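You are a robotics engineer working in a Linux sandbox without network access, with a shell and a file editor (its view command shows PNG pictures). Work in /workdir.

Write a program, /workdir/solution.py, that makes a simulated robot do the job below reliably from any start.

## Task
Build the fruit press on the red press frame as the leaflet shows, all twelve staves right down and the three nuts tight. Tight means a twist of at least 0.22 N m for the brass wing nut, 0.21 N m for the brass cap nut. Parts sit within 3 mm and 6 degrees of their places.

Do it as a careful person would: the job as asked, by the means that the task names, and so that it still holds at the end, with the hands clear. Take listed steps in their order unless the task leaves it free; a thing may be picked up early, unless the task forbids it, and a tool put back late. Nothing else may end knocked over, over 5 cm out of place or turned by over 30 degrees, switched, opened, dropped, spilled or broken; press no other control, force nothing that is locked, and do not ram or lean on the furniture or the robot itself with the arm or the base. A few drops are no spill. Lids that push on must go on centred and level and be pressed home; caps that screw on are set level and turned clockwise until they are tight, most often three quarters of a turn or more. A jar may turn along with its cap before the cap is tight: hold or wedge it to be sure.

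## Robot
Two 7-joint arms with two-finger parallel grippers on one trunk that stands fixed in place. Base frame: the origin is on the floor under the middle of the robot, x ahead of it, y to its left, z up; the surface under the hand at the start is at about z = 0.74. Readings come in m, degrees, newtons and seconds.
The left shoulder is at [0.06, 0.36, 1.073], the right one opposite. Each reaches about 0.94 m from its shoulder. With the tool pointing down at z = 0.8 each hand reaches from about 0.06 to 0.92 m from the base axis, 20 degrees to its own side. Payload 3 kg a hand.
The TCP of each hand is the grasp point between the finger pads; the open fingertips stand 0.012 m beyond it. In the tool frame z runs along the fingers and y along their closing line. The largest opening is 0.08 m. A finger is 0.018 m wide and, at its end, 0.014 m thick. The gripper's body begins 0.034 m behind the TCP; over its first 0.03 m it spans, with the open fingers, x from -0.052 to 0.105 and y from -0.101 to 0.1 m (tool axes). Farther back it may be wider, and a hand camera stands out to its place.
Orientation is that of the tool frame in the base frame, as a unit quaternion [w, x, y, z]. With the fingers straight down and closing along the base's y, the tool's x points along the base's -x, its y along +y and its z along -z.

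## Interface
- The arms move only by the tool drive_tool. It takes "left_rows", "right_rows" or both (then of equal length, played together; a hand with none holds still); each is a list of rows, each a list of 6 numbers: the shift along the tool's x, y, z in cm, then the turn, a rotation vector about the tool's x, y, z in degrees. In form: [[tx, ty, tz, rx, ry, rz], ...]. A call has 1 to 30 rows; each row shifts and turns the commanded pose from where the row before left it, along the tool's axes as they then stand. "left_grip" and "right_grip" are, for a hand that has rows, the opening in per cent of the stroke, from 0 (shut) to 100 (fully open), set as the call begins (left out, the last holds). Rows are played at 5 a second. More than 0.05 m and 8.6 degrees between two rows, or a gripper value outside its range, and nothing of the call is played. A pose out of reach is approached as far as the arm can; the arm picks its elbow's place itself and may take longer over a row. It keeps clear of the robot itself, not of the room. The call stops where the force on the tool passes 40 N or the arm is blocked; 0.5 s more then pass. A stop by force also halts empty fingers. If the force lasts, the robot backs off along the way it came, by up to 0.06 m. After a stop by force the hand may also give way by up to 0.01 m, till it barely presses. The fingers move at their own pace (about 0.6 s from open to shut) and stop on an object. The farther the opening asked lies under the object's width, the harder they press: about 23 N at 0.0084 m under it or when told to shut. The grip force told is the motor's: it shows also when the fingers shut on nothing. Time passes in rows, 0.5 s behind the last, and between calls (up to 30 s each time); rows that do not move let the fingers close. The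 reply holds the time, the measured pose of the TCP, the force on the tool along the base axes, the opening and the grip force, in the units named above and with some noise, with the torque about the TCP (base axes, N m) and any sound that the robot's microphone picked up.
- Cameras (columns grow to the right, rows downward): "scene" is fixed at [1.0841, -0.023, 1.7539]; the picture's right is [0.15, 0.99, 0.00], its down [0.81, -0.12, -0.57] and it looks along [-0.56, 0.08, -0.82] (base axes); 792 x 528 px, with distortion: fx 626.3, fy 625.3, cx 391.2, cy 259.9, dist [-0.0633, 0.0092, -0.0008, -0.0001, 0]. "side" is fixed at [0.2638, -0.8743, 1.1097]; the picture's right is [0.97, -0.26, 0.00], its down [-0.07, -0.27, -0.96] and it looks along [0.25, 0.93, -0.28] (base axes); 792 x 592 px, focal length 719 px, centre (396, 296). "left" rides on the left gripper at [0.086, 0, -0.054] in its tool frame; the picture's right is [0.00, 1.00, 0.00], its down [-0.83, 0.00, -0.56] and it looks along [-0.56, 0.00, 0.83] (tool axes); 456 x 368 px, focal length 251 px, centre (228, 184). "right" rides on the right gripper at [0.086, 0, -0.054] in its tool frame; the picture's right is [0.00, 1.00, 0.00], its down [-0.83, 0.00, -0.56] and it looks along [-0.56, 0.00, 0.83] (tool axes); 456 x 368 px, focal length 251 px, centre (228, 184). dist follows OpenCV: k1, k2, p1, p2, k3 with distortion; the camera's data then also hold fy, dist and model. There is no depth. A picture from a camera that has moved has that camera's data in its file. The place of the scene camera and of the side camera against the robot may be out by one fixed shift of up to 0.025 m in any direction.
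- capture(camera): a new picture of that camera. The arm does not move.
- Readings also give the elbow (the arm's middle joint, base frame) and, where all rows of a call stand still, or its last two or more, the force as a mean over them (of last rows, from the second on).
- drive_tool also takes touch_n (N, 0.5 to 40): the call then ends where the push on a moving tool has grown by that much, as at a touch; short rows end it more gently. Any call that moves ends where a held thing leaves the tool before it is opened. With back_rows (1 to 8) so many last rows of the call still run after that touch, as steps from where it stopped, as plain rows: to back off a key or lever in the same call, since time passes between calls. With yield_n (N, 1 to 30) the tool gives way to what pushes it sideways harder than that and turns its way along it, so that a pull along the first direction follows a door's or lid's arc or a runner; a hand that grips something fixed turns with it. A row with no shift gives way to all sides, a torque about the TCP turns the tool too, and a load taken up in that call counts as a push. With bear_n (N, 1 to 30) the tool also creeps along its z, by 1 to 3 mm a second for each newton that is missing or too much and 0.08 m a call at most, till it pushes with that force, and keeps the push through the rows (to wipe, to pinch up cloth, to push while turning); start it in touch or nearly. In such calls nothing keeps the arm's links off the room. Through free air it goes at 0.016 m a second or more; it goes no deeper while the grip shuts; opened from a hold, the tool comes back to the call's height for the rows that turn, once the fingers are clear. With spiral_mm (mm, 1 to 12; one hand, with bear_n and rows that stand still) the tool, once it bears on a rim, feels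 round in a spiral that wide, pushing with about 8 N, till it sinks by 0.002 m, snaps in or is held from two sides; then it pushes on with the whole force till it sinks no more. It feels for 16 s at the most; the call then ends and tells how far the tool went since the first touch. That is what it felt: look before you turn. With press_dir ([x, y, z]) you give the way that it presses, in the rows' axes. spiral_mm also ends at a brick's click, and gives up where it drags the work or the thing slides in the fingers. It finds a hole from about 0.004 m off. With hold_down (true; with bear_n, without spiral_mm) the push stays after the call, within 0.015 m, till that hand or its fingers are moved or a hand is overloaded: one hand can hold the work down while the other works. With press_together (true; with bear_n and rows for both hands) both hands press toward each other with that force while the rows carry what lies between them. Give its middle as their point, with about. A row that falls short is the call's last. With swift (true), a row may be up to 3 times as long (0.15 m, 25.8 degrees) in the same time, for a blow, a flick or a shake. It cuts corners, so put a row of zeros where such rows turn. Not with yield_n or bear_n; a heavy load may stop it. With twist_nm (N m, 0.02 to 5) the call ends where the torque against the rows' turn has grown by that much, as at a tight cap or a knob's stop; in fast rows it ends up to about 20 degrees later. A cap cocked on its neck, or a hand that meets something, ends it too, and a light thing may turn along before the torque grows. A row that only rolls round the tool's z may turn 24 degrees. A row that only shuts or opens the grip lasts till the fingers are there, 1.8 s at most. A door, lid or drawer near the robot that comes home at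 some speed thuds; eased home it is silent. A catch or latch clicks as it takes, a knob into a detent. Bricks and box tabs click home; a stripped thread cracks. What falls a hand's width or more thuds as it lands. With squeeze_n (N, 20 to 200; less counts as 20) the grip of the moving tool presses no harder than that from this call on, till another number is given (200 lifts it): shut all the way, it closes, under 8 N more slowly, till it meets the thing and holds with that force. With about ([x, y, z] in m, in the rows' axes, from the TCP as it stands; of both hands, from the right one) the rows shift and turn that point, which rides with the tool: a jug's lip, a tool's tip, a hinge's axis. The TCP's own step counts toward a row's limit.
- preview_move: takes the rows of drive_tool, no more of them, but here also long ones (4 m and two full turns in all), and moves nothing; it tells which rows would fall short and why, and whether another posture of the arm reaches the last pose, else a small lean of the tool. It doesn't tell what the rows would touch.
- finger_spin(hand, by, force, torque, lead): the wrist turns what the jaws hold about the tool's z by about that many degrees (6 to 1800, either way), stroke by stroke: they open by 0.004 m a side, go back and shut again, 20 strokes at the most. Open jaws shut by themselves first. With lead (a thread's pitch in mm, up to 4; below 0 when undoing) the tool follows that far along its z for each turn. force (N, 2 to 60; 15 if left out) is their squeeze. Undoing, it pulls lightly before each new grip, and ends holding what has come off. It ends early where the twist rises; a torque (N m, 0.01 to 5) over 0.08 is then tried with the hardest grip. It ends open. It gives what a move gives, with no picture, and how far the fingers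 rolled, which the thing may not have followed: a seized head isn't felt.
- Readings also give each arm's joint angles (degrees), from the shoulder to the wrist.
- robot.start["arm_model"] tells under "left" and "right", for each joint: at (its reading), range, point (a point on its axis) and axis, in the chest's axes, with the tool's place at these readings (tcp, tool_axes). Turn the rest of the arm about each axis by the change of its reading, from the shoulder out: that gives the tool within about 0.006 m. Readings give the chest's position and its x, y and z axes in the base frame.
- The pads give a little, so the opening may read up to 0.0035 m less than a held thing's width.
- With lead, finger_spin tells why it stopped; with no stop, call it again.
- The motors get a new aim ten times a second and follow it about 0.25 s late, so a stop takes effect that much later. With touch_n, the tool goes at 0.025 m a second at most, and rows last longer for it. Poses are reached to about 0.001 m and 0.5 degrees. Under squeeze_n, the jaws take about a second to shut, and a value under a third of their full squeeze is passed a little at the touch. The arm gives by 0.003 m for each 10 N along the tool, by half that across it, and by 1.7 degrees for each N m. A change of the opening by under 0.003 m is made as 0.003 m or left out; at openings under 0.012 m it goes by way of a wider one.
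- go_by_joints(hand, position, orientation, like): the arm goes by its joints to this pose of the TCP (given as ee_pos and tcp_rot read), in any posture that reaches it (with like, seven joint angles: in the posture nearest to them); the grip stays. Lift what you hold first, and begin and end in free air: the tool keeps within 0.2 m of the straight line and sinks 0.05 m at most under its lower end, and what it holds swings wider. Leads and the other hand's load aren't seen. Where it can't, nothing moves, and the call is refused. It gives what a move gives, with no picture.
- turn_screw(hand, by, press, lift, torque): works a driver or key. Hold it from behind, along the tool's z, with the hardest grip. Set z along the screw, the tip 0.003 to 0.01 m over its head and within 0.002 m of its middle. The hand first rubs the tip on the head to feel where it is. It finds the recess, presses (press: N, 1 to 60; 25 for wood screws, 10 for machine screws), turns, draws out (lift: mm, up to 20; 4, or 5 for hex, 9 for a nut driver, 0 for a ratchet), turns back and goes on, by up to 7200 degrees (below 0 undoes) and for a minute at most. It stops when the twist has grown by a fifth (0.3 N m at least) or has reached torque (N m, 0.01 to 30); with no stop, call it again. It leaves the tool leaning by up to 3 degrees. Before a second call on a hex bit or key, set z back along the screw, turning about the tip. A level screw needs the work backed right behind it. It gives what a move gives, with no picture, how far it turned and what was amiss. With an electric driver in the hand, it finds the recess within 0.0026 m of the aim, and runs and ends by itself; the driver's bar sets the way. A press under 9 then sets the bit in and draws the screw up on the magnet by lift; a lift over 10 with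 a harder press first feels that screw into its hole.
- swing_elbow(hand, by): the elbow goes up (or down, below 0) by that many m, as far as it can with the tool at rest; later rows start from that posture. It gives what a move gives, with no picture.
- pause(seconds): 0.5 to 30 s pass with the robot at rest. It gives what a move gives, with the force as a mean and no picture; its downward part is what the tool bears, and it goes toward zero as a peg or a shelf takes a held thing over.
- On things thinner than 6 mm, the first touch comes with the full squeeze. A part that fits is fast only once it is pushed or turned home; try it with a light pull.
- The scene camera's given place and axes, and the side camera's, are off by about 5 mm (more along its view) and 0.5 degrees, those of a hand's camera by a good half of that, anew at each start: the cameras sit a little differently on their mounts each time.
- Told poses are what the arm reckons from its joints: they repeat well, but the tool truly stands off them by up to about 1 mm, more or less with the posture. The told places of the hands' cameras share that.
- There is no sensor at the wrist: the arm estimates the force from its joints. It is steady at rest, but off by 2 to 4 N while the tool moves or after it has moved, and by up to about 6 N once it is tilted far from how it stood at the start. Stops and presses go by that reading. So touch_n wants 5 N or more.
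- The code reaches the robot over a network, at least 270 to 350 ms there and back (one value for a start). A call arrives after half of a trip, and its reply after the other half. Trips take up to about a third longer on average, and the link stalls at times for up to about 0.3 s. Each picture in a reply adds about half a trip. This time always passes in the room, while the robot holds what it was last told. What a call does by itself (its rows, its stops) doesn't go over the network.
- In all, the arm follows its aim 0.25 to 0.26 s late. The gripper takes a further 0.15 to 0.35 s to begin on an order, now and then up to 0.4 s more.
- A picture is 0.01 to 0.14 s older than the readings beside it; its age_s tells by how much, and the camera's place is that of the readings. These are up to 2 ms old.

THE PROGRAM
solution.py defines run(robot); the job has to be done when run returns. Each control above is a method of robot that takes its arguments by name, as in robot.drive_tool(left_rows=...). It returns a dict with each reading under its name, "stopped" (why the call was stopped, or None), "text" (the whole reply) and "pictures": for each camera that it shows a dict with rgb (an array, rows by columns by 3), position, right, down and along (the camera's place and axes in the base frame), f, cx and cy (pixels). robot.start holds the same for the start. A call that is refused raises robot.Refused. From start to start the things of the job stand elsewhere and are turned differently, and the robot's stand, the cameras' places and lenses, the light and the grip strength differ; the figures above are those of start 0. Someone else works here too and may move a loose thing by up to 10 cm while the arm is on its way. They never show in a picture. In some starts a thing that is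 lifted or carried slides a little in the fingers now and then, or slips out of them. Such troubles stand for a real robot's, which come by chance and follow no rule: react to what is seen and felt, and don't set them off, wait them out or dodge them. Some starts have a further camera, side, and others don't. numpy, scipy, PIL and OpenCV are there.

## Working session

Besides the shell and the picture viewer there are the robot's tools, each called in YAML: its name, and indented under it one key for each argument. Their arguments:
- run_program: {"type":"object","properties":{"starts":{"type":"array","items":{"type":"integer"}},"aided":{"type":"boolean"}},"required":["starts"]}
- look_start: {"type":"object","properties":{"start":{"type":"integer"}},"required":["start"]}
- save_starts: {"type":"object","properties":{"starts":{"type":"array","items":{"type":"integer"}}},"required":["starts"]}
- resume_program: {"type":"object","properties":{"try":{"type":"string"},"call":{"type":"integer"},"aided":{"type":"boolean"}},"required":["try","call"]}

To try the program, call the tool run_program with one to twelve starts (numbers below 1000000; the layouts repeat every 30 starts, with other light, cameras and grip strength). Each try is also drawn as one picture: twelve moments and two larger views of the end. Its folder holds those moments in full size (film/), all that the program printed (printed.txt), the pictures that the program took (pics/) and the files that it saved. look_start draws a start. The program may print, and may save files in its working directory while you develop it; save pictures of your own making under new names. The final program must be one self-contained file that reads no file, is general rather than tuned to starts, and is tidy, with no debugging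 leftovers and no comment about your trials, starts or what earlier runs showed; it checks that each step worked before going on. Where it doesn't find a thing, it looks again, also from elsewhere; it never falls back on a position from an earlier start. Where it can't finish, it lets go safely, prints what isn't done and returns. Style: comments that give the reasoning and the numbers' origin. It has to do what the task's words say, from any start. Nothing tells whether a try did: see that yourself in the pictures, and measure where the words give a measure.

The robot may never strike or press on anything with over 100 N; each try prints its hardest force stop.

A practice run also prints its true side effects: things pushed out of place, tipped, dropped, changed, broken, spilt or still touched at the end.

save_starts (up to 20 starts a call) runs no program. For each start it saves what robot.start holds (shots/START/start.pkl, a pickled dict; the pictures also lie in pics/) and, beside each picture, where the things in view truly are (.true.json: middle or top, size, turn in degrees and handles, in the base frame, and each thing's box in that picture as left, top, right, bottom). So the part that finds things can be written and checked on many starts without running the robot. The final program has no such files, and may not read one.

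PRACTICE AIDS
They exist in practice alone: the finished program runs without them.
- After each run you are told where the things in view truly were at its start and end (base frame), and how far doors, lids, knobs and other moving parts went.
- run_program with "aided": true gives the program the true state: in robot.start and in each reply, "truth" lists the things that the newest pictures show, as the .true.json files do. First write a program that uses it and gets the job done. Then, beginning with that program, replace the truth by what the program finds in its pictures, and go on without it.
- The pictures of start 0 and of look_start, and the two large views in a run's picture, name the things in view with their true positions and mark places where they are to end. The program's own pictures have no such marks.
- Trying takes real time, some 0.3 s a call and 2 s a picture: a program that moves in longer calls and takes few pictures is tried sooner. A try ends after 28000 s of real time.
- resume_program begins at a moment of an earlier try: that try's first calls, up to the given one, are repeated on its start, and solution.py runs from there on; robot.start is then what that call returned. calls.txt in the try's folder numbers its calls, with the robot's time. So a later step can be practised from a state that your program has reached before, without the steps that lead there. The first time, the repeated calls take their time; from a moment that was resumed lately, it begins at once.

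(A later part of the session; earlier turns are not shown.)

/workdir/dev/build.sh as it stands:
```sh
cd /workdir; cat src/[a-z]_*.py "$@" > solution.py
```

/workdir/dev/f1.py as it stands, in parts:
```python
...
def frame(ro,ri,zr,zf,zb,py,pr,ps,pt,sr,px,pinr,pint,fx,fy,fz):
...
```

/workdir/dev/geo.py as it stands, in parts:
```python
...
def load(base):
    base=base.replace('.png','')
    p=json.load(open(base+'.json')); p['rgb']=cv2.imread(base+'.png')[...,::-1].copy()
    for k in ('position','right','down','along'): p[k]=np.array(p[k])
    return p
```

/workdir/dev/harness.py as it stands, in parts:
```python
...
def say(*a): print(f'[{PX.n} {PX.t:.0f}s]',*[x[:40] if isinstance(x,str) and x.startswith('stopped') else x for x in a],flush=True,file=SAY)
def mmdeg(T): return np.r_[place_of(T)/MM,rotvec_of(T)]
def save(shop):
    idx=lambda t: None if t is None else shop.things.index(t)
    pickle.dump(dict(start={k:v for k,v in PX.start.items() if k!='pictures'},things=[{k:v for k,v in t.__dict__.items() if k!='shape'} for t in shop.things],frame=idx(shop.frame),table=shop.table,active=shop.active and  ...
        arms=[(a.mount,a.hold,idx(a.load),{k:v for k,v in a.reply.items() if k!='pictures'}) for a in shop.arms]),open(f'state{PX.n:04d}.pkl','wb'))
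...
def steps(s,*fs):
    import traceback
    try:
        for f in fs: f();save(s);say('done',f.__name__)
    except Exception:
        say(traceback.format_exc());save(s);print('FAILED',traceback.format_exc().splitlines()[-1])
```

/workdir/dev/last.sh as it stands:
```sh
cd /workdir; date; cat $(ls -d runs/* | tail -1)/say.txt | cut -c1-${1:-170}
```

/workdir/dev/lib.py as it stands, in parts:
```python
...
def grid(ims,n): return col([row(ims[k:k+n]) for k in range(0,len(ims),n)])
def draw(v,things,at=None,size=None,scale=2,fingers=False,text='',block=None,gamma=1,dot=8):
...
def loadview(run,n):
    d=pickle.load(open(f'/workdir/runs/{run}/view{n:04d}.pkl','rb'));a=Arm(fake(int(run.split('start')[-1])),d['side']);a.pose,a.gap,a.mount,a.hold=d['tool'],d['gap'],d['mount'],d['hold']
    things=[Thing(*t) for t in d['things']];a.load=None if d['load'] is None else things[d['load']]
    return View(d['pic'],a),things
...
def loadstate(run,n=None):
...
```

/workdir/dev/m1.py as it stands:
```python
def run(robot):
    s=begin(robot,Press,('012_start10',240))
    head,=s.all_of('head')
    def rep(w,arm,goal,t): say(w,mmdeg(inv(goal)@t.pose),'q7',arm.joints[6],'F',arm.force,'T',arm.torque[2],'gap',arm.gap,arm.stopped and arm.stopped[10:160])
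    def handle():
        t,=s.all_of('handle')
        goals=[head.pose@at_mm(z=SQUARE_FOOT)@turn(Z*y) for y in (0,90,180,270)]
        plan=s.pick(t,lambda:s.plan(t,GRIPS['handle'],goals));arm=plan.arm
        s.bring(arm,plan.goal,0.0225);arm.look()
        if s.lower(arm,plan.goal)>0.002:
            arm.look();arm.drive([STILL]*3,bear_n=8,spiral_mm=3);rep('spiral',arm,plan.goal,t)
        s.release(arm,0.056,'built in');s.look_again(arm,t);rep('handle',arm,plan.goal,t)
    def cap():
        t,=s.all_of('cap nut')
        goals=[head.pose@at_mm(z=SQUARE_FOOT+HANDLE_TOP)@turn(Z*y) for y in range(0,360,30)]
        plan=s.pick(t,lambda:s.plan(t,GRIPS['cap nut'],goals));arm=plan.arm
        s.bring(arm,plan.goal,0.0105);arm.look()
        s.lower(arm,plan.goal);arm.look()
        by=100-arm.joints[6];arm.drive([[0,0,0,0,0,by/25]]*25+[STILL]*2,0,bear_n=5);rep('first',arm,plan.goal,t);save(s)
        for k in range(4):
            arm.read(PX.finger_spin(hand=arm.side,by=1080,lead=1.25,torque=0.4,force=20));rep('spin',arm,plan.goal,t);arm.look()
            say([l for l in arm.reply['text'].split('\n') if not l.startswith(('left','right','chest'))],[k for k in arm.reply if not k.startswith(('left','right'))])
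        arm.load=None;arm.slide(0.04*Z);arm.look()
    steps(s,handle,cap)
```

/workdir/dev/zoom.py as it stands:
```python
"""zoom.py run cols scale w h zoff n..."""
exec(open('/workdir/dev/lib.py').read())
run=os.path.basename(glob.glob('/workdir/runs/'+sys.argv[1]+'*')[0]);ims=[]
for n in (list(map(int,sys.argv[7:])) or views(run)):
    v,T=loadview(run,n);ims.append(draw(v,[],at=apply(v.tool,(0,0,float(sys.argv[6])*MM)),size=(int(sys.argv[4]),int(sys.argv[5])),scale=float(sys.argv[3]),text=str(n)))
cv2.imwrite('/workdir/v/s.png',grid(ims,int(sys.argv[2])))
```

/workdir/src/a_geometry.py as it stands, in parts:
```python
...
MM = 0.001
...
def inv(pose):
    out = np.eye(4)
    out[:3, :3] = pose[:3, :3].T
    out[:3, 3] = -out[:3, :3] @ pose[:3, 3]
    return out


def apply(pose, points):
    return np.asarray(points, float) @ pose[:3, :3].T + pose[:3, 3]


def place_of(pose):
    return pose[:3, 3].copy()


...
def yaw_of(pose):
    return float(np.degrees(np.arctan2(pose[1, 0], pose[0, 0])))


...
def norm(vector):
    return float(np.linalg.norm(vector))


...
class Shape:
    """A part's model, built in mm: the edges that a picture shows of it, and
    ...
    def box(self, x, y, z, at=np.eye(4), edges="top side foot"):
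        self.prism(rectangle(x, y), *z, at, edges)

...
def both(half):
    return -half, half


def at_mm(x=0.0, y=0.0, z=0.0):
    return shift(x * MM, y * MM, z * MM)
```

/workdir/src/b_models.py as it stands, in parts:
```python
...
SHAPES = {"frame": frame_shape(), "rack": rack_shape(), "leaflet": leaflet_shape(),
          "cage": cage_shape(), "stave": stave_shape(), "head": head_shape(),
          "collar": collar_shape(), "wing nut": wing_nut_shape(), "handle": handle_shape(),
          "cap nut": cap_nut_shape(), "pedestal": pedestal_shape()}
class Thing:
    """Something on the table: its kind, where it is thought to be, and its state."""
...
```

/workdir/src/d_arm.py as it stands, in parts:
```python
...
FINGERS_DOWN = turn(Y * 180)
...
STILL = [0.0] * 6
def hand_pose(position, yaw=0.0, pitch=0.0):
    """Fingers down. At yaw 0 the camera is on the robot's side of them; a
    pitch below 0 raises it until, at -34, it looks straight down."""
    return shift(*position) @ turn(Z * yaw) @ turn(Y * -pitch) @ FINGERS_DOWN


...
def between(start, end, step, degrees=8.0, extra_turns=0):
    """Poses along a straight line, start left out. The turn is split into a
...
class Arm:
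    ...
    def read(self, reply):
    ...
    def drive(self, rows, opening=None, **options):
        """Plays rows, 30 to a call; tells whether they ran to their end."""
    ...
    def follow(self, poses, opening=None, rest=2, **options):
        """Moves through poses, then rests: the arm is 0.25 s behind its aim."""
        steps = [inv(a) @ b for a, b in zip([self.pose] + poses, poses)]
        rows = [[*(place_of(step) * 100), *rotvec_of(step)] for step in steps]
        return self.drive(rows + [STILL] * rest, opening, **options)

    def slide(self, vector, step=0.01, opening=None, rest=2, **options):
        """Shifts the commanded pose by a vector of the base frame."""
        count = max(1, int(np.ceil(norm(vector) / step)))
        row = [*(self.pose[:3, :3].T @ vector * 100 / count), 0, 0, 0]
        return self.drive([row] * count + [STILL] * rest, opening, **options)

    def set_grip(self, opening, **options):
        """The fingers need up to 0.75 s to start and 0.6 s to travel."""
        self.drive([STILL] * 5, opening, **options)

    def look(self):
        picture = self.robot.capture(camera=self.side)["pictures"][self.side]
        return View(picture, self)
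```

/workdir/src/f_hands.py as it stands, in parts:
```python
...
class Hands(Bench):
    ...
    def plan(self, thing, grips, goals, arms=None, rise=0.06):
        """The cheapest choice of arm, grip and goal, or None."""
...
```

View /workdir/v/s.png

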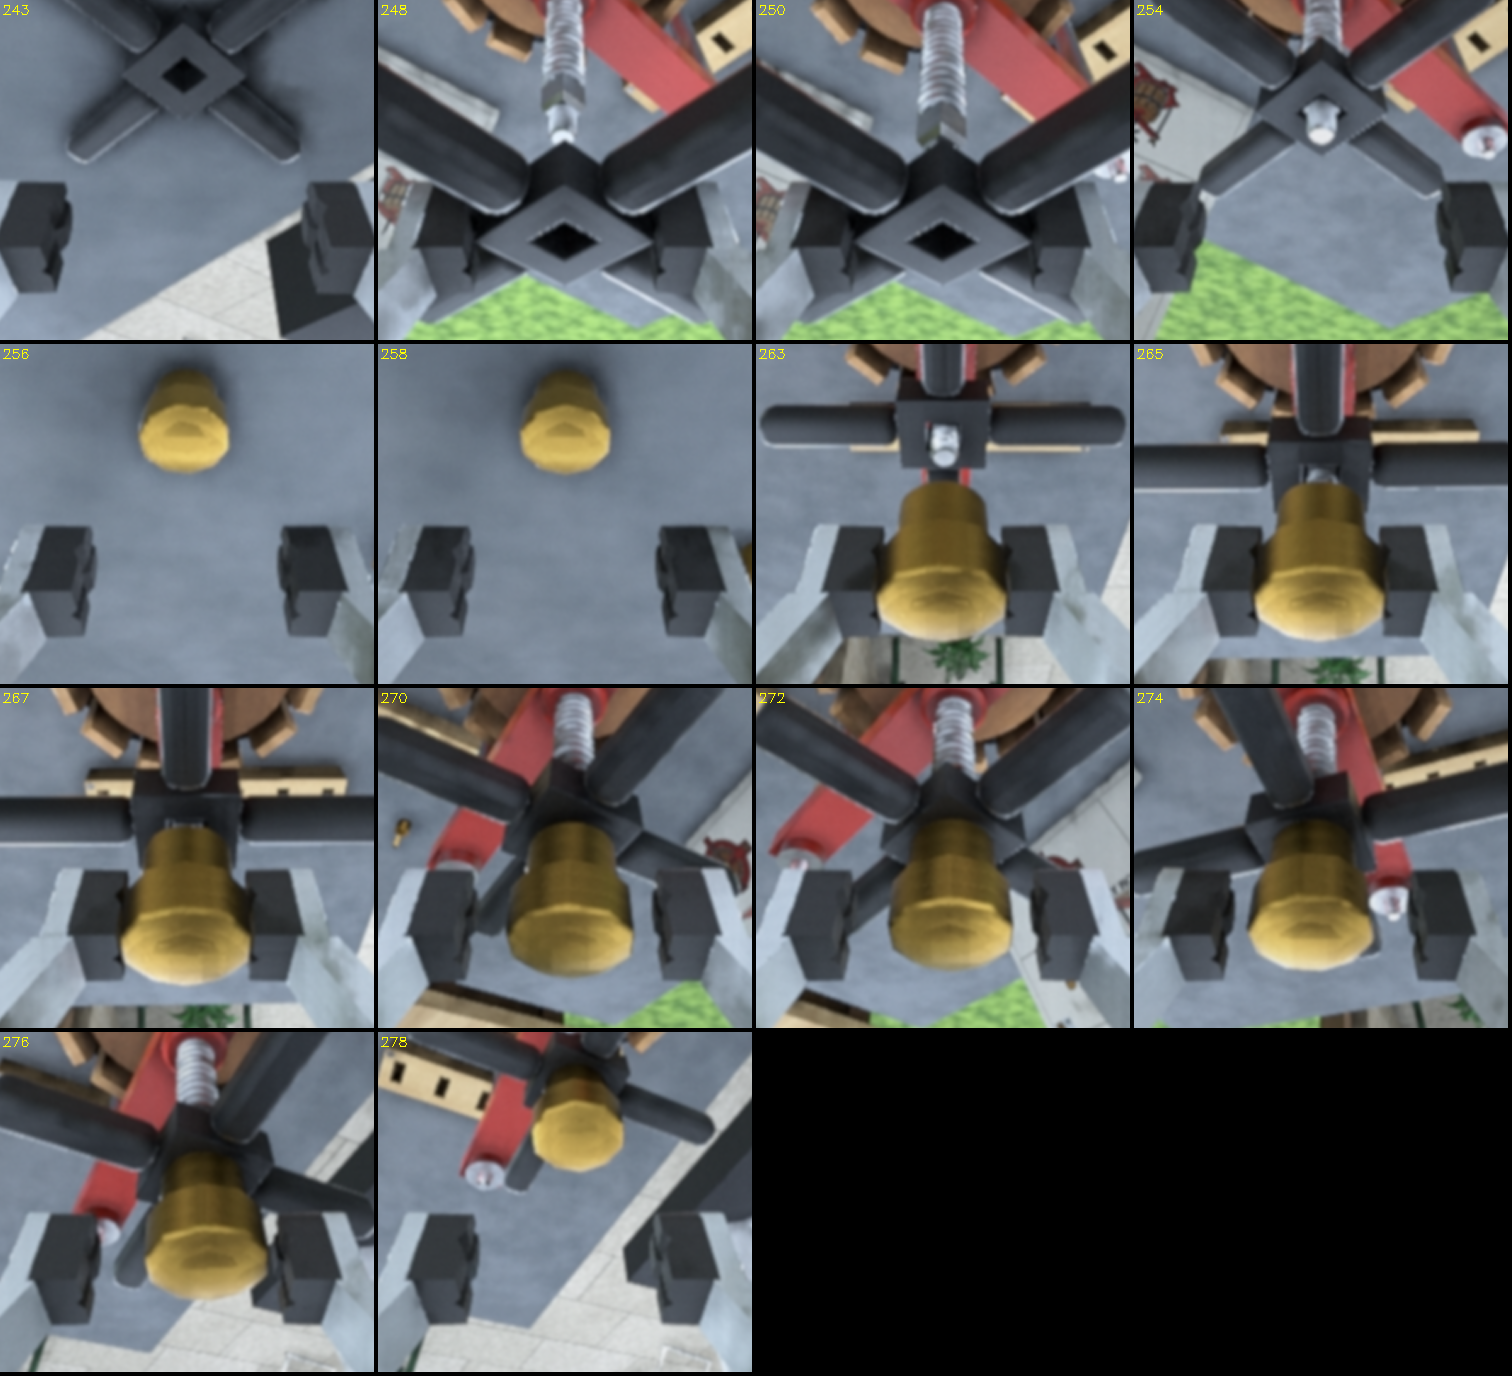

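```bash
cd /workdir
python3 - <<'E'
s=open('dev/m1.py').read()
a=s.index("        by=100-arm.joints[6]");b=s.index("    steps(s,handle,cap)")
s=s[:a]+"""        seat=plan.goal@at_mm(z=1.5);h=7.7;turned=0
        def rp(w): say(w,mmdeg(inv(seat)@arm.pose)[:3],'q7',arm.joints[6],'F',arm.force,'T',arm.torque[2],'gap',arm.gap,arm.reply[arm.side+'_grasp_force'],arm.stopped and arm.stopped[10:60])
        def regrip():
            arm.drive([STILL]*4+[[0,0,0,0,0,-24]]*12+[STILL]*2,0.04)
            goal=hand_pose(apply(seat,(0,0,(max(h,0)+21)*MM)),yaw_of(arm.pose@FINGERS_DOWN))
            arm.follow(between(arm.pose,goal,0.01))
            arm.set_grip(0)
        for stroke in range(18):
            q=arm.joints[6];by=108-q;n=int(by/20)+1
            if stroke==0: arm.drive([[0,0,0,0,0,by/25]]*25+[STILL]*2,0,bear_n=5)
            else: arm.drive([[0,0,0,0,0,by/n]]*n+[STILL]*2)
            turned+=arm.joints[6]-q;h=7.7-turned*1.25/360;rp(f'turn {h:.2f}')
            regrip()
            if h<0.9: break
        save(s);high=0
        for k in range(60):
            if arm.joints[6]>105: regrip()
            q=arm.joints[6];by=4 if high else 25
            arm.drive([[0,0,0,0,0,by/3]]*3+[STILL]*2);turned+=arm.joints[6]-q;h=7.7-turned*1.25/360;rp(f'step {h:.2f}')
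            if arm.torque[2]>0.33 or high: high+=1
            if high and high%6==0: arm.look()
            if high>30: break
        arm.set_grip(0.04);rp('open');arm.load=None;arm.slide(0.04*Z);arm.look()
"""+s[b:]
open('dev/m1.py','w').write(s)
E
sh dev/build.sh dev/harness.py dev/m1.py
```

```text
(no output)
```

resume_program:
  try: "012_start10"
  call: 240

```text
start 10: the program ran to its end; ended at 860 s after 99 calls; force stops 0; side effects: none; picture: runs/019_start10/film.png
truly, at the start (base frame, m): black hoop cage middle [0.544, 0.38, 0.784], turned 71.0 degrees; beech stave middle [0.36, 0.215, 0.804], turned -90.0 degrees; beech stave middle [0.406, 0.215, 0.804], turned -90.0 degrees; beech stave middle [0.452, 0.215, 0.804], turned -90.0 degrees; beech stave middle [0.498, 0.215, 0.804], turned -90.0 degrees; beech stave middle [0.544, 0.215, 0.804], turned -90.0 degrees; beech stave middle [0.59, 0.215, 0.804], turned -90.0 degrees; beech stave middle [0.36, -0.215, 0.804], turned -90.0 degrees; beech stave middle [0.406, -0.215, 0.804], turned -90.0 degrees; beech stave middle [0.452, -0.215, 0.804], turned -90.0 degrees; beech stave middle [0.498, -0.215, 0.804], turned -90.0 degrees; beech stave middle [0.544, -0.215, 0.804], turned -90.0 degrees; beech stave middle [0.59, -0.215, 0.804], turned -90.0 degrees; press head middle [0.409, -0.314, 0.812], turned -3.0 degrees; steel collar middle [0.352, 0.077, 0.744], turned 64.0 degrees; steel collar middle [0.29, 0.236, 0.744], turned -179.0 degrees
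truly, at the end (base frame, m): black hoop cage middle [0.5, 0.0, 0.829], turned 90.0 degrees; beech stave middle [0.453, 0.047, 0.845], turned -135.0 degrees; beech stave middle [0.483, 0.063, 0.845], turned -165.0 degrees; beech stave middle [0.547, 0.046, 0.845], turned 135.0 degrees; beech stave middle [0.564, 0.016, 0.845], turned -75.0 degrees; beech stave middle [0.564, -0.018, 0.845], turned -105.0 degrees; beech stave middle [0.453, -0.047, 0.845], turned -45.0 degrees; beech stave middle [0.483, -0.064, 0.845], turned -15.0 degrees; beech stave middle [0.517, -0.064, 0.845], turned -165.0 degrees; beech stave middle [0.546, -0.047, 0.845], turned 45.0 degrees; beech stave middle [0.437, -0.017, 0.845], turned -75.0 degrees; beech stave middle [0.437, 0.017, 0.845], turned -105.0 degrees; press head middle [0.5, 0.0, 0.954], turned 90.0 degrees; steel collar middle [0.5, -0.125, 0.944], turned -29.0 degrees; steel collar middle [0.501, 0.125, 0.944], turned 152.0 degrees; black cross handle middle [0.5, 0.0, 1.01], turned -1.0 degrees
```

```bash
cd /workdir; sh dev/last.sh 115
```

```text
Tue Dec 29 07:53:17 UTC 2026
[240 0s] pick handle right price 1.17 yaw 131 -> 45
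[243 629s] look_again handle moved [-2.25 -1.19 -0.12 -0.05  0.05 -0.11] e0.48 c0.70
[246 636s] grasp [ 0.25  0.06 -0.08 -0.05  0.37  0.22] gap 0.0387 [ 1.2 -0.3  1.1]
[248 643s] hold handle [ 0.29  0.04 -0.53 -0.39  0.15 -0.37] sd [0.25 0.04 0.15 0.22 0.07 0.19] match 0.76 n 160 ga
[251 648s] lowered [-0.3  -0.32  2.    0.16  0.11  0.07] [-0.1 -0.9  2.2] stopped in row 8 (right hand): the force
[254 652s] look_again handle moved [ 0.89  1.26 -0.76 -0.1   0.06 -0.27] e0.70 c0.69
[254 652s] handle [ 0.58  0.94  1.23  0.06  0.17 -0.2 ] q7 -4.0 F [ 0.1 -0.3 -0.7] T -0.09 gap 0.0558 None
[254 652s] done handle
[254 652s] pick cap nut right price 0.44 yaw 8 -> 90
[256 658s] look_again cap nut moved [-0.38 -1.23  0.06  0.   -0.02  6.45] e0.71 c0.83
[256 658s] pick cap nut right price 0.44 yaw 15 -> 90
[258 661s] look_again cap nut moved [-0.18  0.13  0.2   0.   -0.03  1.1 ] e0.68 c0.84
[261 668s] grasp [-0.42 -0.49  0.54 -0.22 -0.11 -0.07] gap 0.0267 [-0.2  0.1  1.3]
[263 674s] hold cap nut [ 0.71 -0.35 -1.05  0.6  -1.86 -0.79] sd [0.19 0.06 0.12 0.21 0.17 1.09] match 0.86 n 77 ga
[266 679s] lowered [-0.41 -0.34  9.45 -0.06  0.02  0.02] [-0.5 -0.5  2.2] stopped in row 4 (right hand): the force
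[268 686s] turn 7.16 [-0.01 -0.26 26.55] q7 107.6 F [-0.7  0.7  3.2] T 0.34 gap 0.0267 39.2 None
[272 699s] turn 6.16 [-0.41  0.34 27.65] q7 106.8 F [-0.2 -0.7 -0.1] T 0.13 gap 0.0267 38.8 None
[276 713s] turn 5.17 [-0.01  0.14 25.95] q7 106.8 F [-0.8  1.3  0.6] T 0.1 gap 0.0267 39.0 None
[280 728s] turn 4.17 [-0.02 -0.25 25.05] q7 107.1 F [-1.4  1.  -1.7] T -0.03 gap 0.0267 39.1 None
[284 742s] turn 3.18 [-0.22 -0.45 24.75] q7 107.1 F [-0.4 -0.5  0.9] T 0.11 gap 0.0267 39.3 None
[288 756s] turn 2.18 [-0.03  0.15 23.05] q7 106.9 F [ 1.5 -1.1 -2.4] T 0.14 gap 0.0267 38.9 None
[292 770s] turn 1.18 [-0.43 -0.35 22.45] q7 106.6 F [-1.1  0.3  1.5] T 0.14 gap 0.0267 38.7 None
[296 784s] turn 0.19 [ 0.46 -0.25 20.84] q7 106.9 F [-1.1  0.2  0.6] T 0.3 gap 0.0267 39.4 None
[300 796s] step 0.10 [ 0.27 -0.15 21.54] q7 -154.9 F [-1.5 -3.2  1.3] T 0.2 gap 0.0267 39.3 None
[301 798s] step 0.02 [ 0.47 -0.25 21.84] q7 -130.4 F [-0.1 -0.2  2.5] T 0.61 gap 0.0267 39.7 None
[302 799s] step 0.00 [ 0.57  0.05 21.84] q7 -126.3 F [-0.5 -1.4  3.2] T 0.67 gap 0.0267 38.5 None
[303 801s] step -0.01 [ 0.57 -0.15 21.74] q7 -122.2 F [-2.5  0.9  2.7] T 0.33 gap 0.0267 38.9 None
[304 803s] step -0.03 [ 0.67 -0.05 21.74] q7 -118.3 F [-1.1  0.9  2.3] T 0.45 gap 0.0267 38.8 None
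[305 805s] step -0.04 [ 0.77  0.15 21.74] q7 -114.4 F [-0.7  0.2  2.8] T 0.44 gap 0.0267 39.0 None
[306 807s] step -0.05 [ 0.67 -0.05 21.74] q7 -110.6 F [-1.7  0.5  3.2] T 0.69 gap 0.0267 39.0 None
[308 809s] step -0.07 [ 0.77  0.05 21.74] q7 -106.5 F [-0.8 -0.6  2.3] T 0.48 gap 0.0267 39.6 None
[309 811s] step -0.08 [ 0.97 -0.25 21.74] q7 -102.4 F [-1.9  0.2  0.2] T 0.32 gap 0.0267 39.4 None
[310 813s] step -0.09 [ 0.47 -0.35 21.74] q7 -98.6 F [0.5 0.3 2.4] T 0.33 gap 0.0267 38.9 None
[311 815s] step -0.11 [ 0.57 -0.25 21.84] q7 -94.4 F [0.5 2.6 2.6] T 0.26 gap 0.0267 39.0 None
[312 817s] step -0.12 [ 0.77 -0.15 21.84] q7 -90.9 F [0.3 0.9 1.8] T 0.53 gap 0.0267 39.1 None
[313 818s] step -0.14 [ 0.87 -0.05 21.84] q7 -86.6 F [-0.8  0.9  3. ] T 0.59 gap 0.0267 39.5 None
[315 821s] step -0.15 [ 0.77 -0.25 21.74] q7 -82.3 F [-0.5 -0.8  2.1] T 0.51 gap 0.0267 39.1 None
[316 823s] step -0.16 [ 0.37 -0.55 21.74] q7 -78.6 F [-1.3 -0.6  3.5] T 0.33 gap 0.0267 39.0 None
[317 825s] step -0.18 [ 0.17 -0.55 21.84] q7 -74.7 F [-1.2 -0.8  3.4] T 0.47 gap 0.0267 39.2 None
[318 826s] step -0.19 [ 0.17 -0.55 21.84] q7 -70.8 F [-1.3  0.3  2.7] T 0.31 gap 0.0267 39.0 None
[319 828s] step -0.20 [ 0.27 -0.55 21.84] q7 -66.9 F [-0.9  1.5  2.2] T 0.41 gap 0.0267 39.2 None
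[320 830s] step -0.22 [ 0.87 -0.35 21.84] q7 -62.6 F [-1.  -0.4  1.7] T 0.51 gap 0.0267 39.0 None
[322 832s] step -0.23 [ 0.97 -0.35 21.74] q7 -58.6 F [-2.6  0.6  1.4] T 0.44 gap 0.0267 39.3 None
[323 834s] step -0.25 [ 0.67 -0.45 21.74] q7 -54.8 F [-0.3 -1.3  3.3] T 0.36 gap 0.0267 39.0 None
[324 836s] step -0.26 [ 0.57 -0.45 21.84] q7 -51.0 F [-0.1 -1.7  2.4] T 0.51 gap 0.0267 39.1 None
[325 838s] step -0.27 [ 0.47 -0.45 21.74] q7 -46.9 F [-0.8  0.7  3.6] T 0.48 gap 0.0267 39.1 None
[326 840s] step -0.29 [ 0.17 -0.45 21.74] q7 -42.9 F [-0.3  0.8  3.7] T 0.5 gap 0.0267 38.6 None
[327 842s] step -0.30 [-0.33 -0.25 21.65] q7 -38.8 F [-1.   0.   0.1] T 0.66 gap 0.0267 39.1 None
[329 844s] step -0.31 [-0.43 -0.45 21.75] q7 -35.1 F [-1.9 -3.7  2.8] T 0.57 gap 0.0267 39.0 None
[330 846s] step -0.33 [-0.43 -0.25 21.75] q7 -31.4 F [-1.4 -2.1  3.5] T 0.59 gap 0.0267 38.8 None
[331 848s] step -0.34 [ 0.27 -0.35 22.04] q7 -27.1 F [ 0.2 -1.2  2.6] T 0.54 gap 0.0267 38.8 None
[332 850s] step -0.36 [ 0.47 -0.25 22.04] q7 -22.9 F [0.  1.9 1.4] T 0.49 gap 0.0267 38.7 None
[333 852s] step -0.37 [ 0.37 -0.35 21.94] q7 -19.1 F [ 0.4 -1.6  2.8] T 0.44 gap 0.0267 39.1 None
[334 853s] step -0.38 [ 0.17 -0.25 22.04] q7 -15.0 F [-0.3 -1.3  2.6] T 0.5 gap 0.0267 38.9 None
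[336 856s] step -0.40 [-0.03 -0.05 22.05] q7 -11.3 F [ 1.6 -1.3  2.5] T 0.66 gap 0.0267 39.1 None
[337 858s] open [ 0.16 -0.05 20.75] q7 -10.2 F [ 0.9 -1.2 -0.3] T 0.12 gap 0.0396 0.2 None
[339 860s] done cap
```

```bash
cd /workdir
python3 - <<'E'
import pickle
d=pickle.load(open('shots/3/start.pkl','rb'));print(d.keys());print(d['text'][:1500])
E
grep -rhoi "grasp_force[^,]*" runs/00[3-7]*/printed.txt | sort | uniq -c | head; head -c 600 runs/019*/calls.txt; ls runs/019* | head -20; grep -l -i "grip" runs/00[3-7]*/printed.txt
```

```text
dict_keys(['stopped', 'text', 'time', 'left_ee_pos', 'left_tcp_rot', 'left_force', 'left_ft_torque', 'left_finger_gap', 'left_grasp_force', 'left_joint angles', 'left_elbow', 'right_ee_pos', 'right_tcp_rot', 'right_force', 'right_ft_torque', 'right_finger_gap', 'right_grasp_force', 'right_joint angles', 'right_elbow', 'chest position', 'chest axes', 'pictures', 'arm_model'])
time: 0.0
left_ee_pos: [0.4913, 0.2359, 1.0956]
left_tcp_rot: [0.0, 0.0, 1.0, 0.0]
left_force: [0.0, 0.0, 0.0]
left_ft_torque: [0.0, 0.0, 0.0]
left_finger_gap: 0.0799
left_grasp_force: 0.1
left_joint angles: [8.3, -18.3, 7.2, 134.5, 2.5, 63.7, 14.0]
left_elbow: [0.0371, 0.3529, 1.399]
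right_ee_pos: [0.5494, -0.2081, 1.1705]
right_tcp_rot: [0.0, 0.0, 1.0, 0.0]
right_force: [0.0, 0.0, 0.0]
right_ft_torque: [0.0, 0.0, 0.0]
right_finger_gap: 0.0799
right_grasp_force: 0.1
right_joint angles: [11.9, -9.0, 5.0, 114.1, 0.8, 74.9, 16.7]
right_elbow: [0.089, -0.3459, 1.3979]
chest position: [0.0001, 0.0, 1.0729]
chest axes: [[1.0, -0.0002, 0.0], [0.0002, 1.0, 0.0], [0.0, 0.0, 1.0]]
      2 grasp_force'
      3 grasp_force: 0.0
      1 grasp_force: 0.1
1 4.2 s drive_tool
2 7.3 s drive_tool
3 7.7 s capture
4 12.2 s drive_tool
5 12.6 s capture
6 16.6 s drive_tool
7 16.9 s capture
8 20.4 s drive_tool
9 20.7 s capture
10 24.0 s drive_tool
11 24.3 s capture
12 29.0 s drive_tool
13 33.1 s drive_tool
14 33.5 s capture
15 37.2 s drive_tool
16 37.5 s capture
17 41.8 s drive_tool
18 42.1 s capture
19 45.6 s drive_tool
20 45.9 s capture
21 49.1 s drive_tool
22 49.5 s capture
23 61.8 s drive_tool
24 68.1 s drive_tool
25 68.5 s capture
26 70.4 s drive_tool
27 72.9 s drive_tool
28 75.2 s drive_tool
29 77.0 s drive_tool
30 84.0 s drive_tool
31 85.1 s drivecalls.txt
film
film.png
log.txt
pics
printed.txt
say.txt
solution.py
state0254.pkl
state0299.pkl
state0339.pkl
view0243.pkl
view0248.pkl
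view0250.pkl
view0254.pkl
view0256.pkl
view0258.pkl
view0263.pkl
view0265.pkl
view0267.pkl
```

```bash
cd /workdir; cat > solution.py <<'E'
def run(robot):
    S=[[0]*6]*8
    r=robot.drive_tool(left_rows=S,right_rows=S,left_grip=0,right_grip=0)
    a=(r['left_grasp_force'],r['right_grasp_force'],r['left_finger_gap'])
    r=robot.drive_tool(left_rows=S,left_grip=0,squeeze_n=200)
    print(a,r['left_grasp_force'])
E
```

```text
(no output)
```

run_program:
  starts: [0,2,100,101,102,103]
  aided: true

```text
start 0: the program ran to its end; ended at 5 s after 2 calls; force stops 0; side effects: none; picture: runs/020_start0/film.png
truly, at the start (base frame, m): black hoop cage middle [0.641, 0.451, 0.784], turned 46.0 degrees; beech stave middle [0.41, 0.215, 0.804], turned -90.0 degrees; beech stave middle [0.456, 0.215, 0.804], turned -90.0 degrees; beech stave middle [0.502, 0.215, 0.804], turned -90.0 degrees; beech stave middle [0.548, 0.215, 0.804], turned -90.0 degrees; beech stave middle [0.594, 0.215, 0.804], turned -90.0 degrees; beech stave middle [0.64, 0.215, 0.804], turned -90.0 degrees; beech stave middle [0.41, -0.215, 0.804], turned -90.0 degrees; beech stave middle [0.456, -0.215, 0.804], turned -90.0 degrees; beech stave middle [0.502, -0.215, 0.804], turned -90.0 degrees; beech stave middle [0.548, -0.215, 0.804], turned -90.0 degrees; beech stave middle [0.594, -0.215, 0.804], turned -90.0 degrees; beech stave middle [0.64, -0.215, 0.804], turned -90.0 degrees; press head middle [0.459, -0.33, 0.812], turned -2.0 degrees; steel collar middle [0.402, 0.109, 0.744], turned -15.0 degrees; steel collar middle [0.697, -0.048, 0.744], turned 172.0 degrees
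truly, at the end (base frame, m): black hoop cage middle [0.641, 0.451, 0.784], turned 46.0 degrees; beech stave middle [0.41, 0.215, 0.804], turned -90.0 degrees; beech stave middle [0.456, 0.215, 0.804], turned -90.0 degrees; beech stave middle [0.502, 0.215, 0.804], turned -90.0 degrees; beech stave middle [0.548, 0.215, 0.804], turned -90.0 degrees; beech stave middle [0.594, 0.215, 0.804], turned -90.0 degrees; beech stave middle [0.64, 0.215, 0.804], turned -90.0 degrees; beech stave middle [0.41, -0.215, 0.804], turned -90.0 degrees; beech stave middle [0.456, -0.215, 0.804], turned -90.0 degrees; beech stave middle [0.502, -0.215, 0.804], turned -90.0 degrees; beech stave middle [0.548, -0.215, 0.804], turned -90.0 degrees; beech stave middle [0.594, -0.215, 0.804], turned -90.0 degrees; beech stave middle [0.64, -0.215, 0.804], turned -90.0 degrees; press head middle [0.459, -0.33, 0.812], turned -2.0 degrees; steel collar middle [0.402, 0.109, 0.744], turned -15.0 degrees; steel collar middle [0.697, -0.048, 0.744], turned 172.0 degrees
(18.0, 18.4, 0.0) 17.7

start 2: the program ran to its end; ended at 6 s after 2 calls; force stops 0; side effects: none; picture: runs/020_start2/film.png
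truly, at the start (base frame, m): black hoop cage middle [0.586, 0.357, 0.784], turned -11.0 degrees; beech stave middle [0.36, 0.165, 0.804], turned -90.0 degrees; beech stave middle [0.406, 0.165, 0.804], turned -90.0 degrees; beech stave middle [0.452, 0.165, 0.804], turned -90.0 degrees; beech stave middle [0.498, 0.165, 0.804], turned -90.0 degrees; beech stave middle [0.544, 0.165, 0.804], turned -90.0 degrees; beech stave middle [0.59, 0.165, 0.804], turned -90.0 degrees; beech stave middle [0.36, -0.265, 0.804], turned -90.0 degrees; beech stave middle [0.406, -0.265, 0.804], turned -90.0 degrees; beech stave middle [0.452, -0.265, 0.804], turned -90.0 degrees; beech stave middle [0.498, -0.265, 0.804], turned -90.0 degrees; beech stave middle [0.544, -0.265, 0.804], turned -90.0 degrees; beech stave middle [0.59, -0.265, 0.804], turned -90.0 degrees; press head middle [0.607, -0.501, 0.812], turned -86.0 degrees; steel collar middle [0.572, 0.109, 0.744], turned -179.0 degrees; steel collar middle [0.439, -0.185, 0.744], turned -82.0 degrees
truly, at the end (base frame, m): black hoop cage middle [0.586, 0.357, 0.784], turned -11.0 degrees; beech stave middle [0.36, 0.165, 0.804], turned -90.0 degrees; beech stave middle [0.406, 0.165, 0.804], turned -90.0 degrees; beech stave middle [0.452, 0.165, 0.804], turned -90.0 degrees; beech stave middle [0.498, 0.165, 0.804], turned -90.0 degrees; beech stave middle [0.544, 0.165, 0.804], turned -90.0 degrees; beech stave middle [0.59, 0.165, 0.804], turned -90.0 degrees; beech stave middle [0.36, -0.265, 0.804], turned -90.0 degrees; beech stave middle [0.406, -0.265, 0.804], turned -90.0 degrees; beech stave middle [0.452, -0.265, 0.804], turned -90.0 degrees; beech stave middle [0.498, -0.265, 0.804], turned -90.0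 degrees; beech stave middle [0.544, -0.265, 0.804], turned -90.0 degrees; beech stave middle [0.59, -0.265, 0.804], turned -90.0 degrees; press head middle [0.607, -0.501, 0.812], turned -86.0 degrees; steel collar middle [0.572, 0.109, 0.744], turned -179.0 degrees; steel collar middle [0.439, -0.185, 0.744], turned -82.0 degrees
(29.0, 32.1, 0.0) 29.4

start 100: the program ran to its end; ended at 6 s after 2 calls; force stops 0; side effects: none; picture: runs/020_start100/film.png
truly, at the start (base frame, m): black hoop cage middle [0.544, 0.38, 0.784], turned 71.0 degrees; beech stave middle [0.36, 0.215, 0.804], turned -90.0 degrees; beech stave middle [0.406, 0.215, 0.804], turned -90.0 degrees; beech stave middle [0.452, 0.215, 0.804], turned -90.0 degrees; beech stave middle [0.498, 0.215, 0.804], turned -90.0 degrees; beech stave middle [0.544, 0.215, 0.804], turned -90.0 degrees; beech stave middle [0.59, 0.215, 0.804], turned -90.0 degrees; beech stave middle [0.36, -0.215, 0.804], turned -90.0 degrees; beech stave middle [0.406, -0.215, 0.804], turned -90.0 degrees; beech stave middle [0.452, -0.215, 0.804], turned -90.0 degrees; beech stave middle [0.498, -0.215, 0.804], turned -90.0 degrees; beech stave middle [0.544, -0.215, 0.804], turned -90.0 degrees; beech stave middle [0.59, -0.215, 0.804], turned -90.0 degrees; press head middle [0.409, -0.314, 0.812], turned -3.0 degrees; steel collar middle [0.352, 0.077, 0.744], turned 64.0 degrees; steel collar middle [0.29, 0.236, 0.744], turned -179.0 degrees
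truly, at the end (base frame, m): black hoop cage middle [0.544, 0.38, 0.784], turned 71.0 degrees; beech stave middle [0.36, 0.215, 0.804], turned -90.0 degrees; beech stave middle [0.406, 0.215, 0.804], turned -90.0 degrees; beech stave middle [0.452, 0.215, 0.804], turned -90.0 degrees; beech stave middle [0.498, 0.215, 0.804], turned -90.0 degrees; beech stave middle [0.544, 0.215, 0.804], turned -90.0 degrees; beech stave middle [0.59, 0.215, 0.804], turned -90.0 degrees; beech stave middle [0.36, -0.215, 0.804], turned -90.0 degrees; beech stave middle [0.406, -0.215, 0.804], turned -90.0 degrees; beech stave middle [0.452, -0.215, 0.804], turned -90.0 degrees; beech stave middle [0.498, -0.215, 0.804], turned -90.0 degrees; beech stave middle [0.544, -0.215, 0.804], turned -90.0 degrees; beech stave middle [0.59, -0.215, 0.804], turned -90.0 degrees; press head middle [0.409, -0.314, 0.812], turned -3.0 degrees; steel collar middle [0.352, 0.077, 0.744], turned 64.0 degrees; steel collar middle [0.29, 0.236, 0.744], turned -179.0 degrees
(16.1, 17.6, 0.0) 16.4

start 101: the program ran to its end; ended at 6 s after 2 calls; force stops 0; side effects: none; picture: runs/020_start101/film.png
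truly, at the start (base frame, m): black hoop cage middle [0.674, 0.397, 0.784], turned 11.0 degrees; beech stave middle [0.41, 0.215, 0.804], turned -90.0 degrees; beech stave middle [0.456, 0.215, 0.804], turned -90.0 degrees; beech stave middle [0.502, 0.215, 0.804], turned -90.0 degrees; beech stave middle [0.548, 0.215, 0.804], turned -90.0 degrees; beech stave middle [0.594, 0.215, 0.804], turned -90.0 degrees; beech stave middle [0.64, 0.215, 0.804], turned -90.0 degrees; beech stave middle [0.41, -0.215, 0.804], turned -90.0 degrees; beech stave middle [0.456, -0.215, 0.804], turned -90.0 degrees; beech stave middle [0.502, -0.215, 0.804], turned -90.0 degrees; beech stave middle [0.548, -0.215, 0.804], turned -90.0 degrees; beech stave middle [0.594, -0.215, 0.804], turned -90.0 degrees; beech stave middle [0.64, -0.215, 0.804], turned -90.0 degrees; press head middle [0.473, -0.318, 0.812], turned -3.0 degrees; steel collar middle [0.365, -0.058, 0.744], turned 51.0 degrees; steel collar middle [0.428, -0.117, 0.744], turned -39.0 degrees
truly, at the end (base frame, m): black hoop cage middle [0.674, 0.397, 0.784], turned 11.0 degrees; beech stave middle [0.41, 0.215, 0.804], turned -90.0 degrees; beech stave middle [0.456, 0.215, 0.804], turned -90.0 degrees; beech stave middle [0.502, 0.215, 0.804], turned -90.0 degrees; beech stave middle [0.548, 0.215, 0.804], turned -90.0 degrees; beech stave middle [0.594, 0.215, 0.804], turned -90.0 degrees; beech stave middle [0.64, 0.215, 0.804], turned -90.0 degrees; beech stave middle [0.41, -0.215, 0.804], turned -90.0 degrees; beech stave middle [0.456, -0.215, 0.804], turned -90.0 degrees; beech stave middle [0.502, -0.215, 0.804], turned -90.0 degrees; beech stave middle [0.548, -0.215, 0.804], turned -90.0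 degrees; beech stave middle [0.594, -0.215, 0.804], turned -90.0 degrees; beech stave middle [0.64, -0.215, 0.804], turned -90.0 degrees; press head middle [0.473, -0.318, 0.812], turned -3.0 degrees; steel collar middle [0.365, -0.058, 0.744], turned 51.0 degrees; steel collar middle [0.428, -0.117, 0.744], turned -39.0 degrees
(15.9, 16.6, 0.0) 16.5

start 102: the program ran to its end; ended at 6 s after 2 calls; force stops 0; side effects: none; picture: runs/020_start102/film.png
truly, at the start (base frame, m): black hoop cage middle [0.554, 0.409, 0.784], turned 42.0 degrees; beech stave middle [0.31, 0.215, 0.804], turned -90.0 degrees; beech stave middle [0.356, 0.215, 0.804], turned -90.0 degrees; beech stave middle [0.402, 0.215, 0.804], turned -90.0 degrees; beech stave middle [0.448, 0.215, 0.804], turned -90.0 degrees; beech stave middle [0.494, 0.215, 0.804], turned -90.0 degrees; beech stave middle [0.54, 0.215, 0.804], turned -90.0 degrees; beech stave middle [0.31, -0.215, 0.804], turned -90.0 degrees; beech stave middle [0.356, -0.215, 0.804], turned -90.0 degrees; beech stave middle [0.402, -0.215, 0.804], turned -90.0 degrees; beech stave middle [0.448, -0.215, 0.804], turned -90.0 degrees; beech stave middle [0.494, -0.215, 0.804], turned -90.0 degrees; beech stave middle [0.54, -0.215, 0.804], turned -90.0 degrees; press head middle [0.383, -0.315, 0.812], turned -2.0 degrees; steel collar middle [0.302, 0.15, 0.744], turned -145.0 degrees; steel collar middle [0.581, -0.062, 0.744], turned -178.0 degrees
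truly, at the end (base frame, m): black hoop cage middle [0.554, 0.409, 0.784], turned 42.0 degrees; beech stave middle [0.31, 0.215, 0.804], turned -90.0 degrees; beech stave middle [0.356, 0.215, 0.804], turned -90.0 degrees; beech stave middle [0.402, 0.215, 0.804], turned -90.0 degrees; beech stave middle [0.448, 0.215, 0.804], turned -90.0 degrees; beech stave middle [0.494, 0.215, 0.804], turned -90.0 degrees; beech stave middle [0.54, 0.215, 0.804], turned -90.0 degrees; beech stave middle [0.31, -0.215, 0.804], turned -90.0 degrees; beech stave middle [0.356, -0.215, 0.804], turned -90.0 degrees; beech stave middle [0.402, -0.215, 0.804], turned -90.0 degrees; beech stave middle [0.448, -0.215, 0.804], turned -90.0 degrees; beech stave middle [0.494, -0.215, 0.804], turned -90.0 degrees; beech stave middle [0.54, -0.215, 0.804], turned -90.0 degrees; press head middle [0.383, -0.315, 0.812], turned -2.0 degrees; steel collar middle [0.302, 0.15, 0.744], turned -145.0 degrees; steel collar middle [0.581, -0.062, 0.744], turned -178.0 degrees
(17.7, 18.6, 0.0) 18.4

start 103: the program ran to its end; ended at 6 s after 2 calls; force stops 0; side effects: none; picture: runs/020_start103/film.png
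truly, at the start (base frame, m): black hoop cage middle [0.598, 0.433, 0.784], turned -171.0 degrees; beech stave middle [0.31, 0.265, 0.804], turned -90.0 degrees; beech stave middle [0.356, 0.265, 0.804], turned -90.0 degrees; beech stave middle [0.402, 0.265, 0.804], turned -90.0 degrees; beech stave middle [0.448, 0.265, 0.804], turned -90.0 degrees; beech stave middle [0.494, 0.265, 0.804], turned -90.0 degrees; beech stave middle [0.54, 0.265, 0.804], turned -90.0 degrees; beech stave middle [0.31, -0.165, 0.804], turned -90.0 degrees; beech stave middle [0.356, -0.165, 0.804], turned -90.0 degrees; beech stave middle [0.402, -0.165, 0.804], turned -90.0 degrees; beech stave middle [0.448, -0.165, 0.804], turned -90.0 degrees; beech stave middle [0.494, -0.165, 0.804], turned -90.0 degrees; beech stave middle [0.54, -0.165, 0.804], turned -90.0 degrees; press head middle [0.411, -0.269, 0.812], turned 0.0 degrees; steel collar middle [0.637, 0.112, 0.744], turned 171.0 degrees; steel collar middle [0.283, 0.068, 0.744], turned -141.0 degrees
truly, at the end (base frame, m): black hoop cage middle [0.598, 0.433, 0.784], turned -171.0 degrees; beech stave middle [0.31, 0.265, 0.804], turned -90.0 degrees; beech stave middle [0.356, 0.265, 0.804], turned -90.0 degrees; beech stave middle [0.402, 0.265, 0.804], turned -90.0 degrees; beech stave middle [0.448, 0.265, 0.804], turned -90.0 degrees; beech stave middle [0.494, 0.265, 0.804], turned -90.0 degrees; beech stave middle [0.54, 0.265, 0.804], turned -90.0 degrees; beech stave middle [0.31, -0.165, 0.804], turned -90.0 degrees; beech stave middle [0.356, -0.165, 0.804], turned -90.0 degrees; beech stave middle [0.402, -0.165, 0.804], turned -90.0 degrees; beech stave middle [0.448, -0.165, 0.804], turned -90.0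 degrees; beech stave middle [0.494, -0.165, 0.804], turned -90.0 degrees; beech stave middle [0.54, -0.165, 0.804], turned -90.0 degrees; press head middle [0.411, -0.269, 0.812], turned 0.0 degrees; steel collar middle [0.637, 0.112, 0.744], turned 171.0 degrees; steel collar middle [0.283, 0.068, 0.744], turned -141.0 degrees
(32.9, 33.7, 0.0) 33.3
```

```bash
cd /workdir; python3 dev/zoom.py 019 3 4 120 110 3 267 307 314 321 328 335
```

```text
(no output)
```

View /workdir/v/s.png

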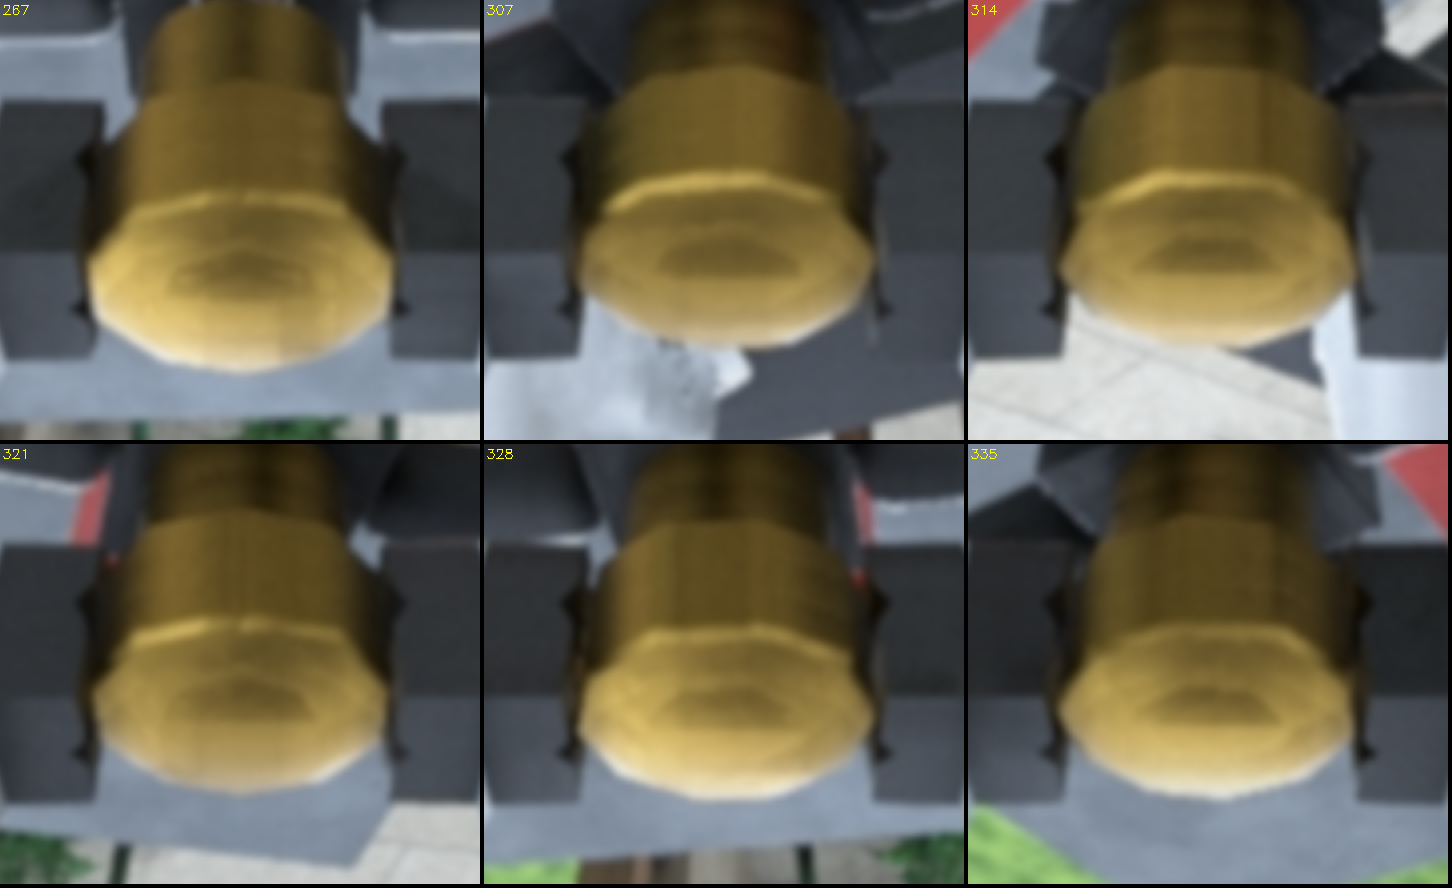

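```bash
cd /workdir; python3 - <<'E'
exec(open('/workdir/dev/lib.py').read())
ims=[]
sp=Shape(3.0);sp.box((-135,-100),both(19),(36,55));SHAPES['sp']=sp
for run,n in (('012_start10',242),('012_start10',203),('012_start10',226),('009_start10',7),('009_start10',9),('009_start10',20)):
    v,T=loadview(run,n);s=loadstate('012_start10',240);v.arm.mount=s.arms[v.arm.side=='right'].mount
    at=apply(s.frame.pose,(-.11,0,.04));d=norm(at-place_of(v.camera));w=int(0.13*251/d)
    ims.append(draw(v,[Thing('sp',s.frame.pose)],at=at,size=(w,w),scale=480/w,text=str(n),dot=6,gamma=.7))
cv2.imwrite('v/s.png',grid(ims,3))
E
```

```text
(no output)
```

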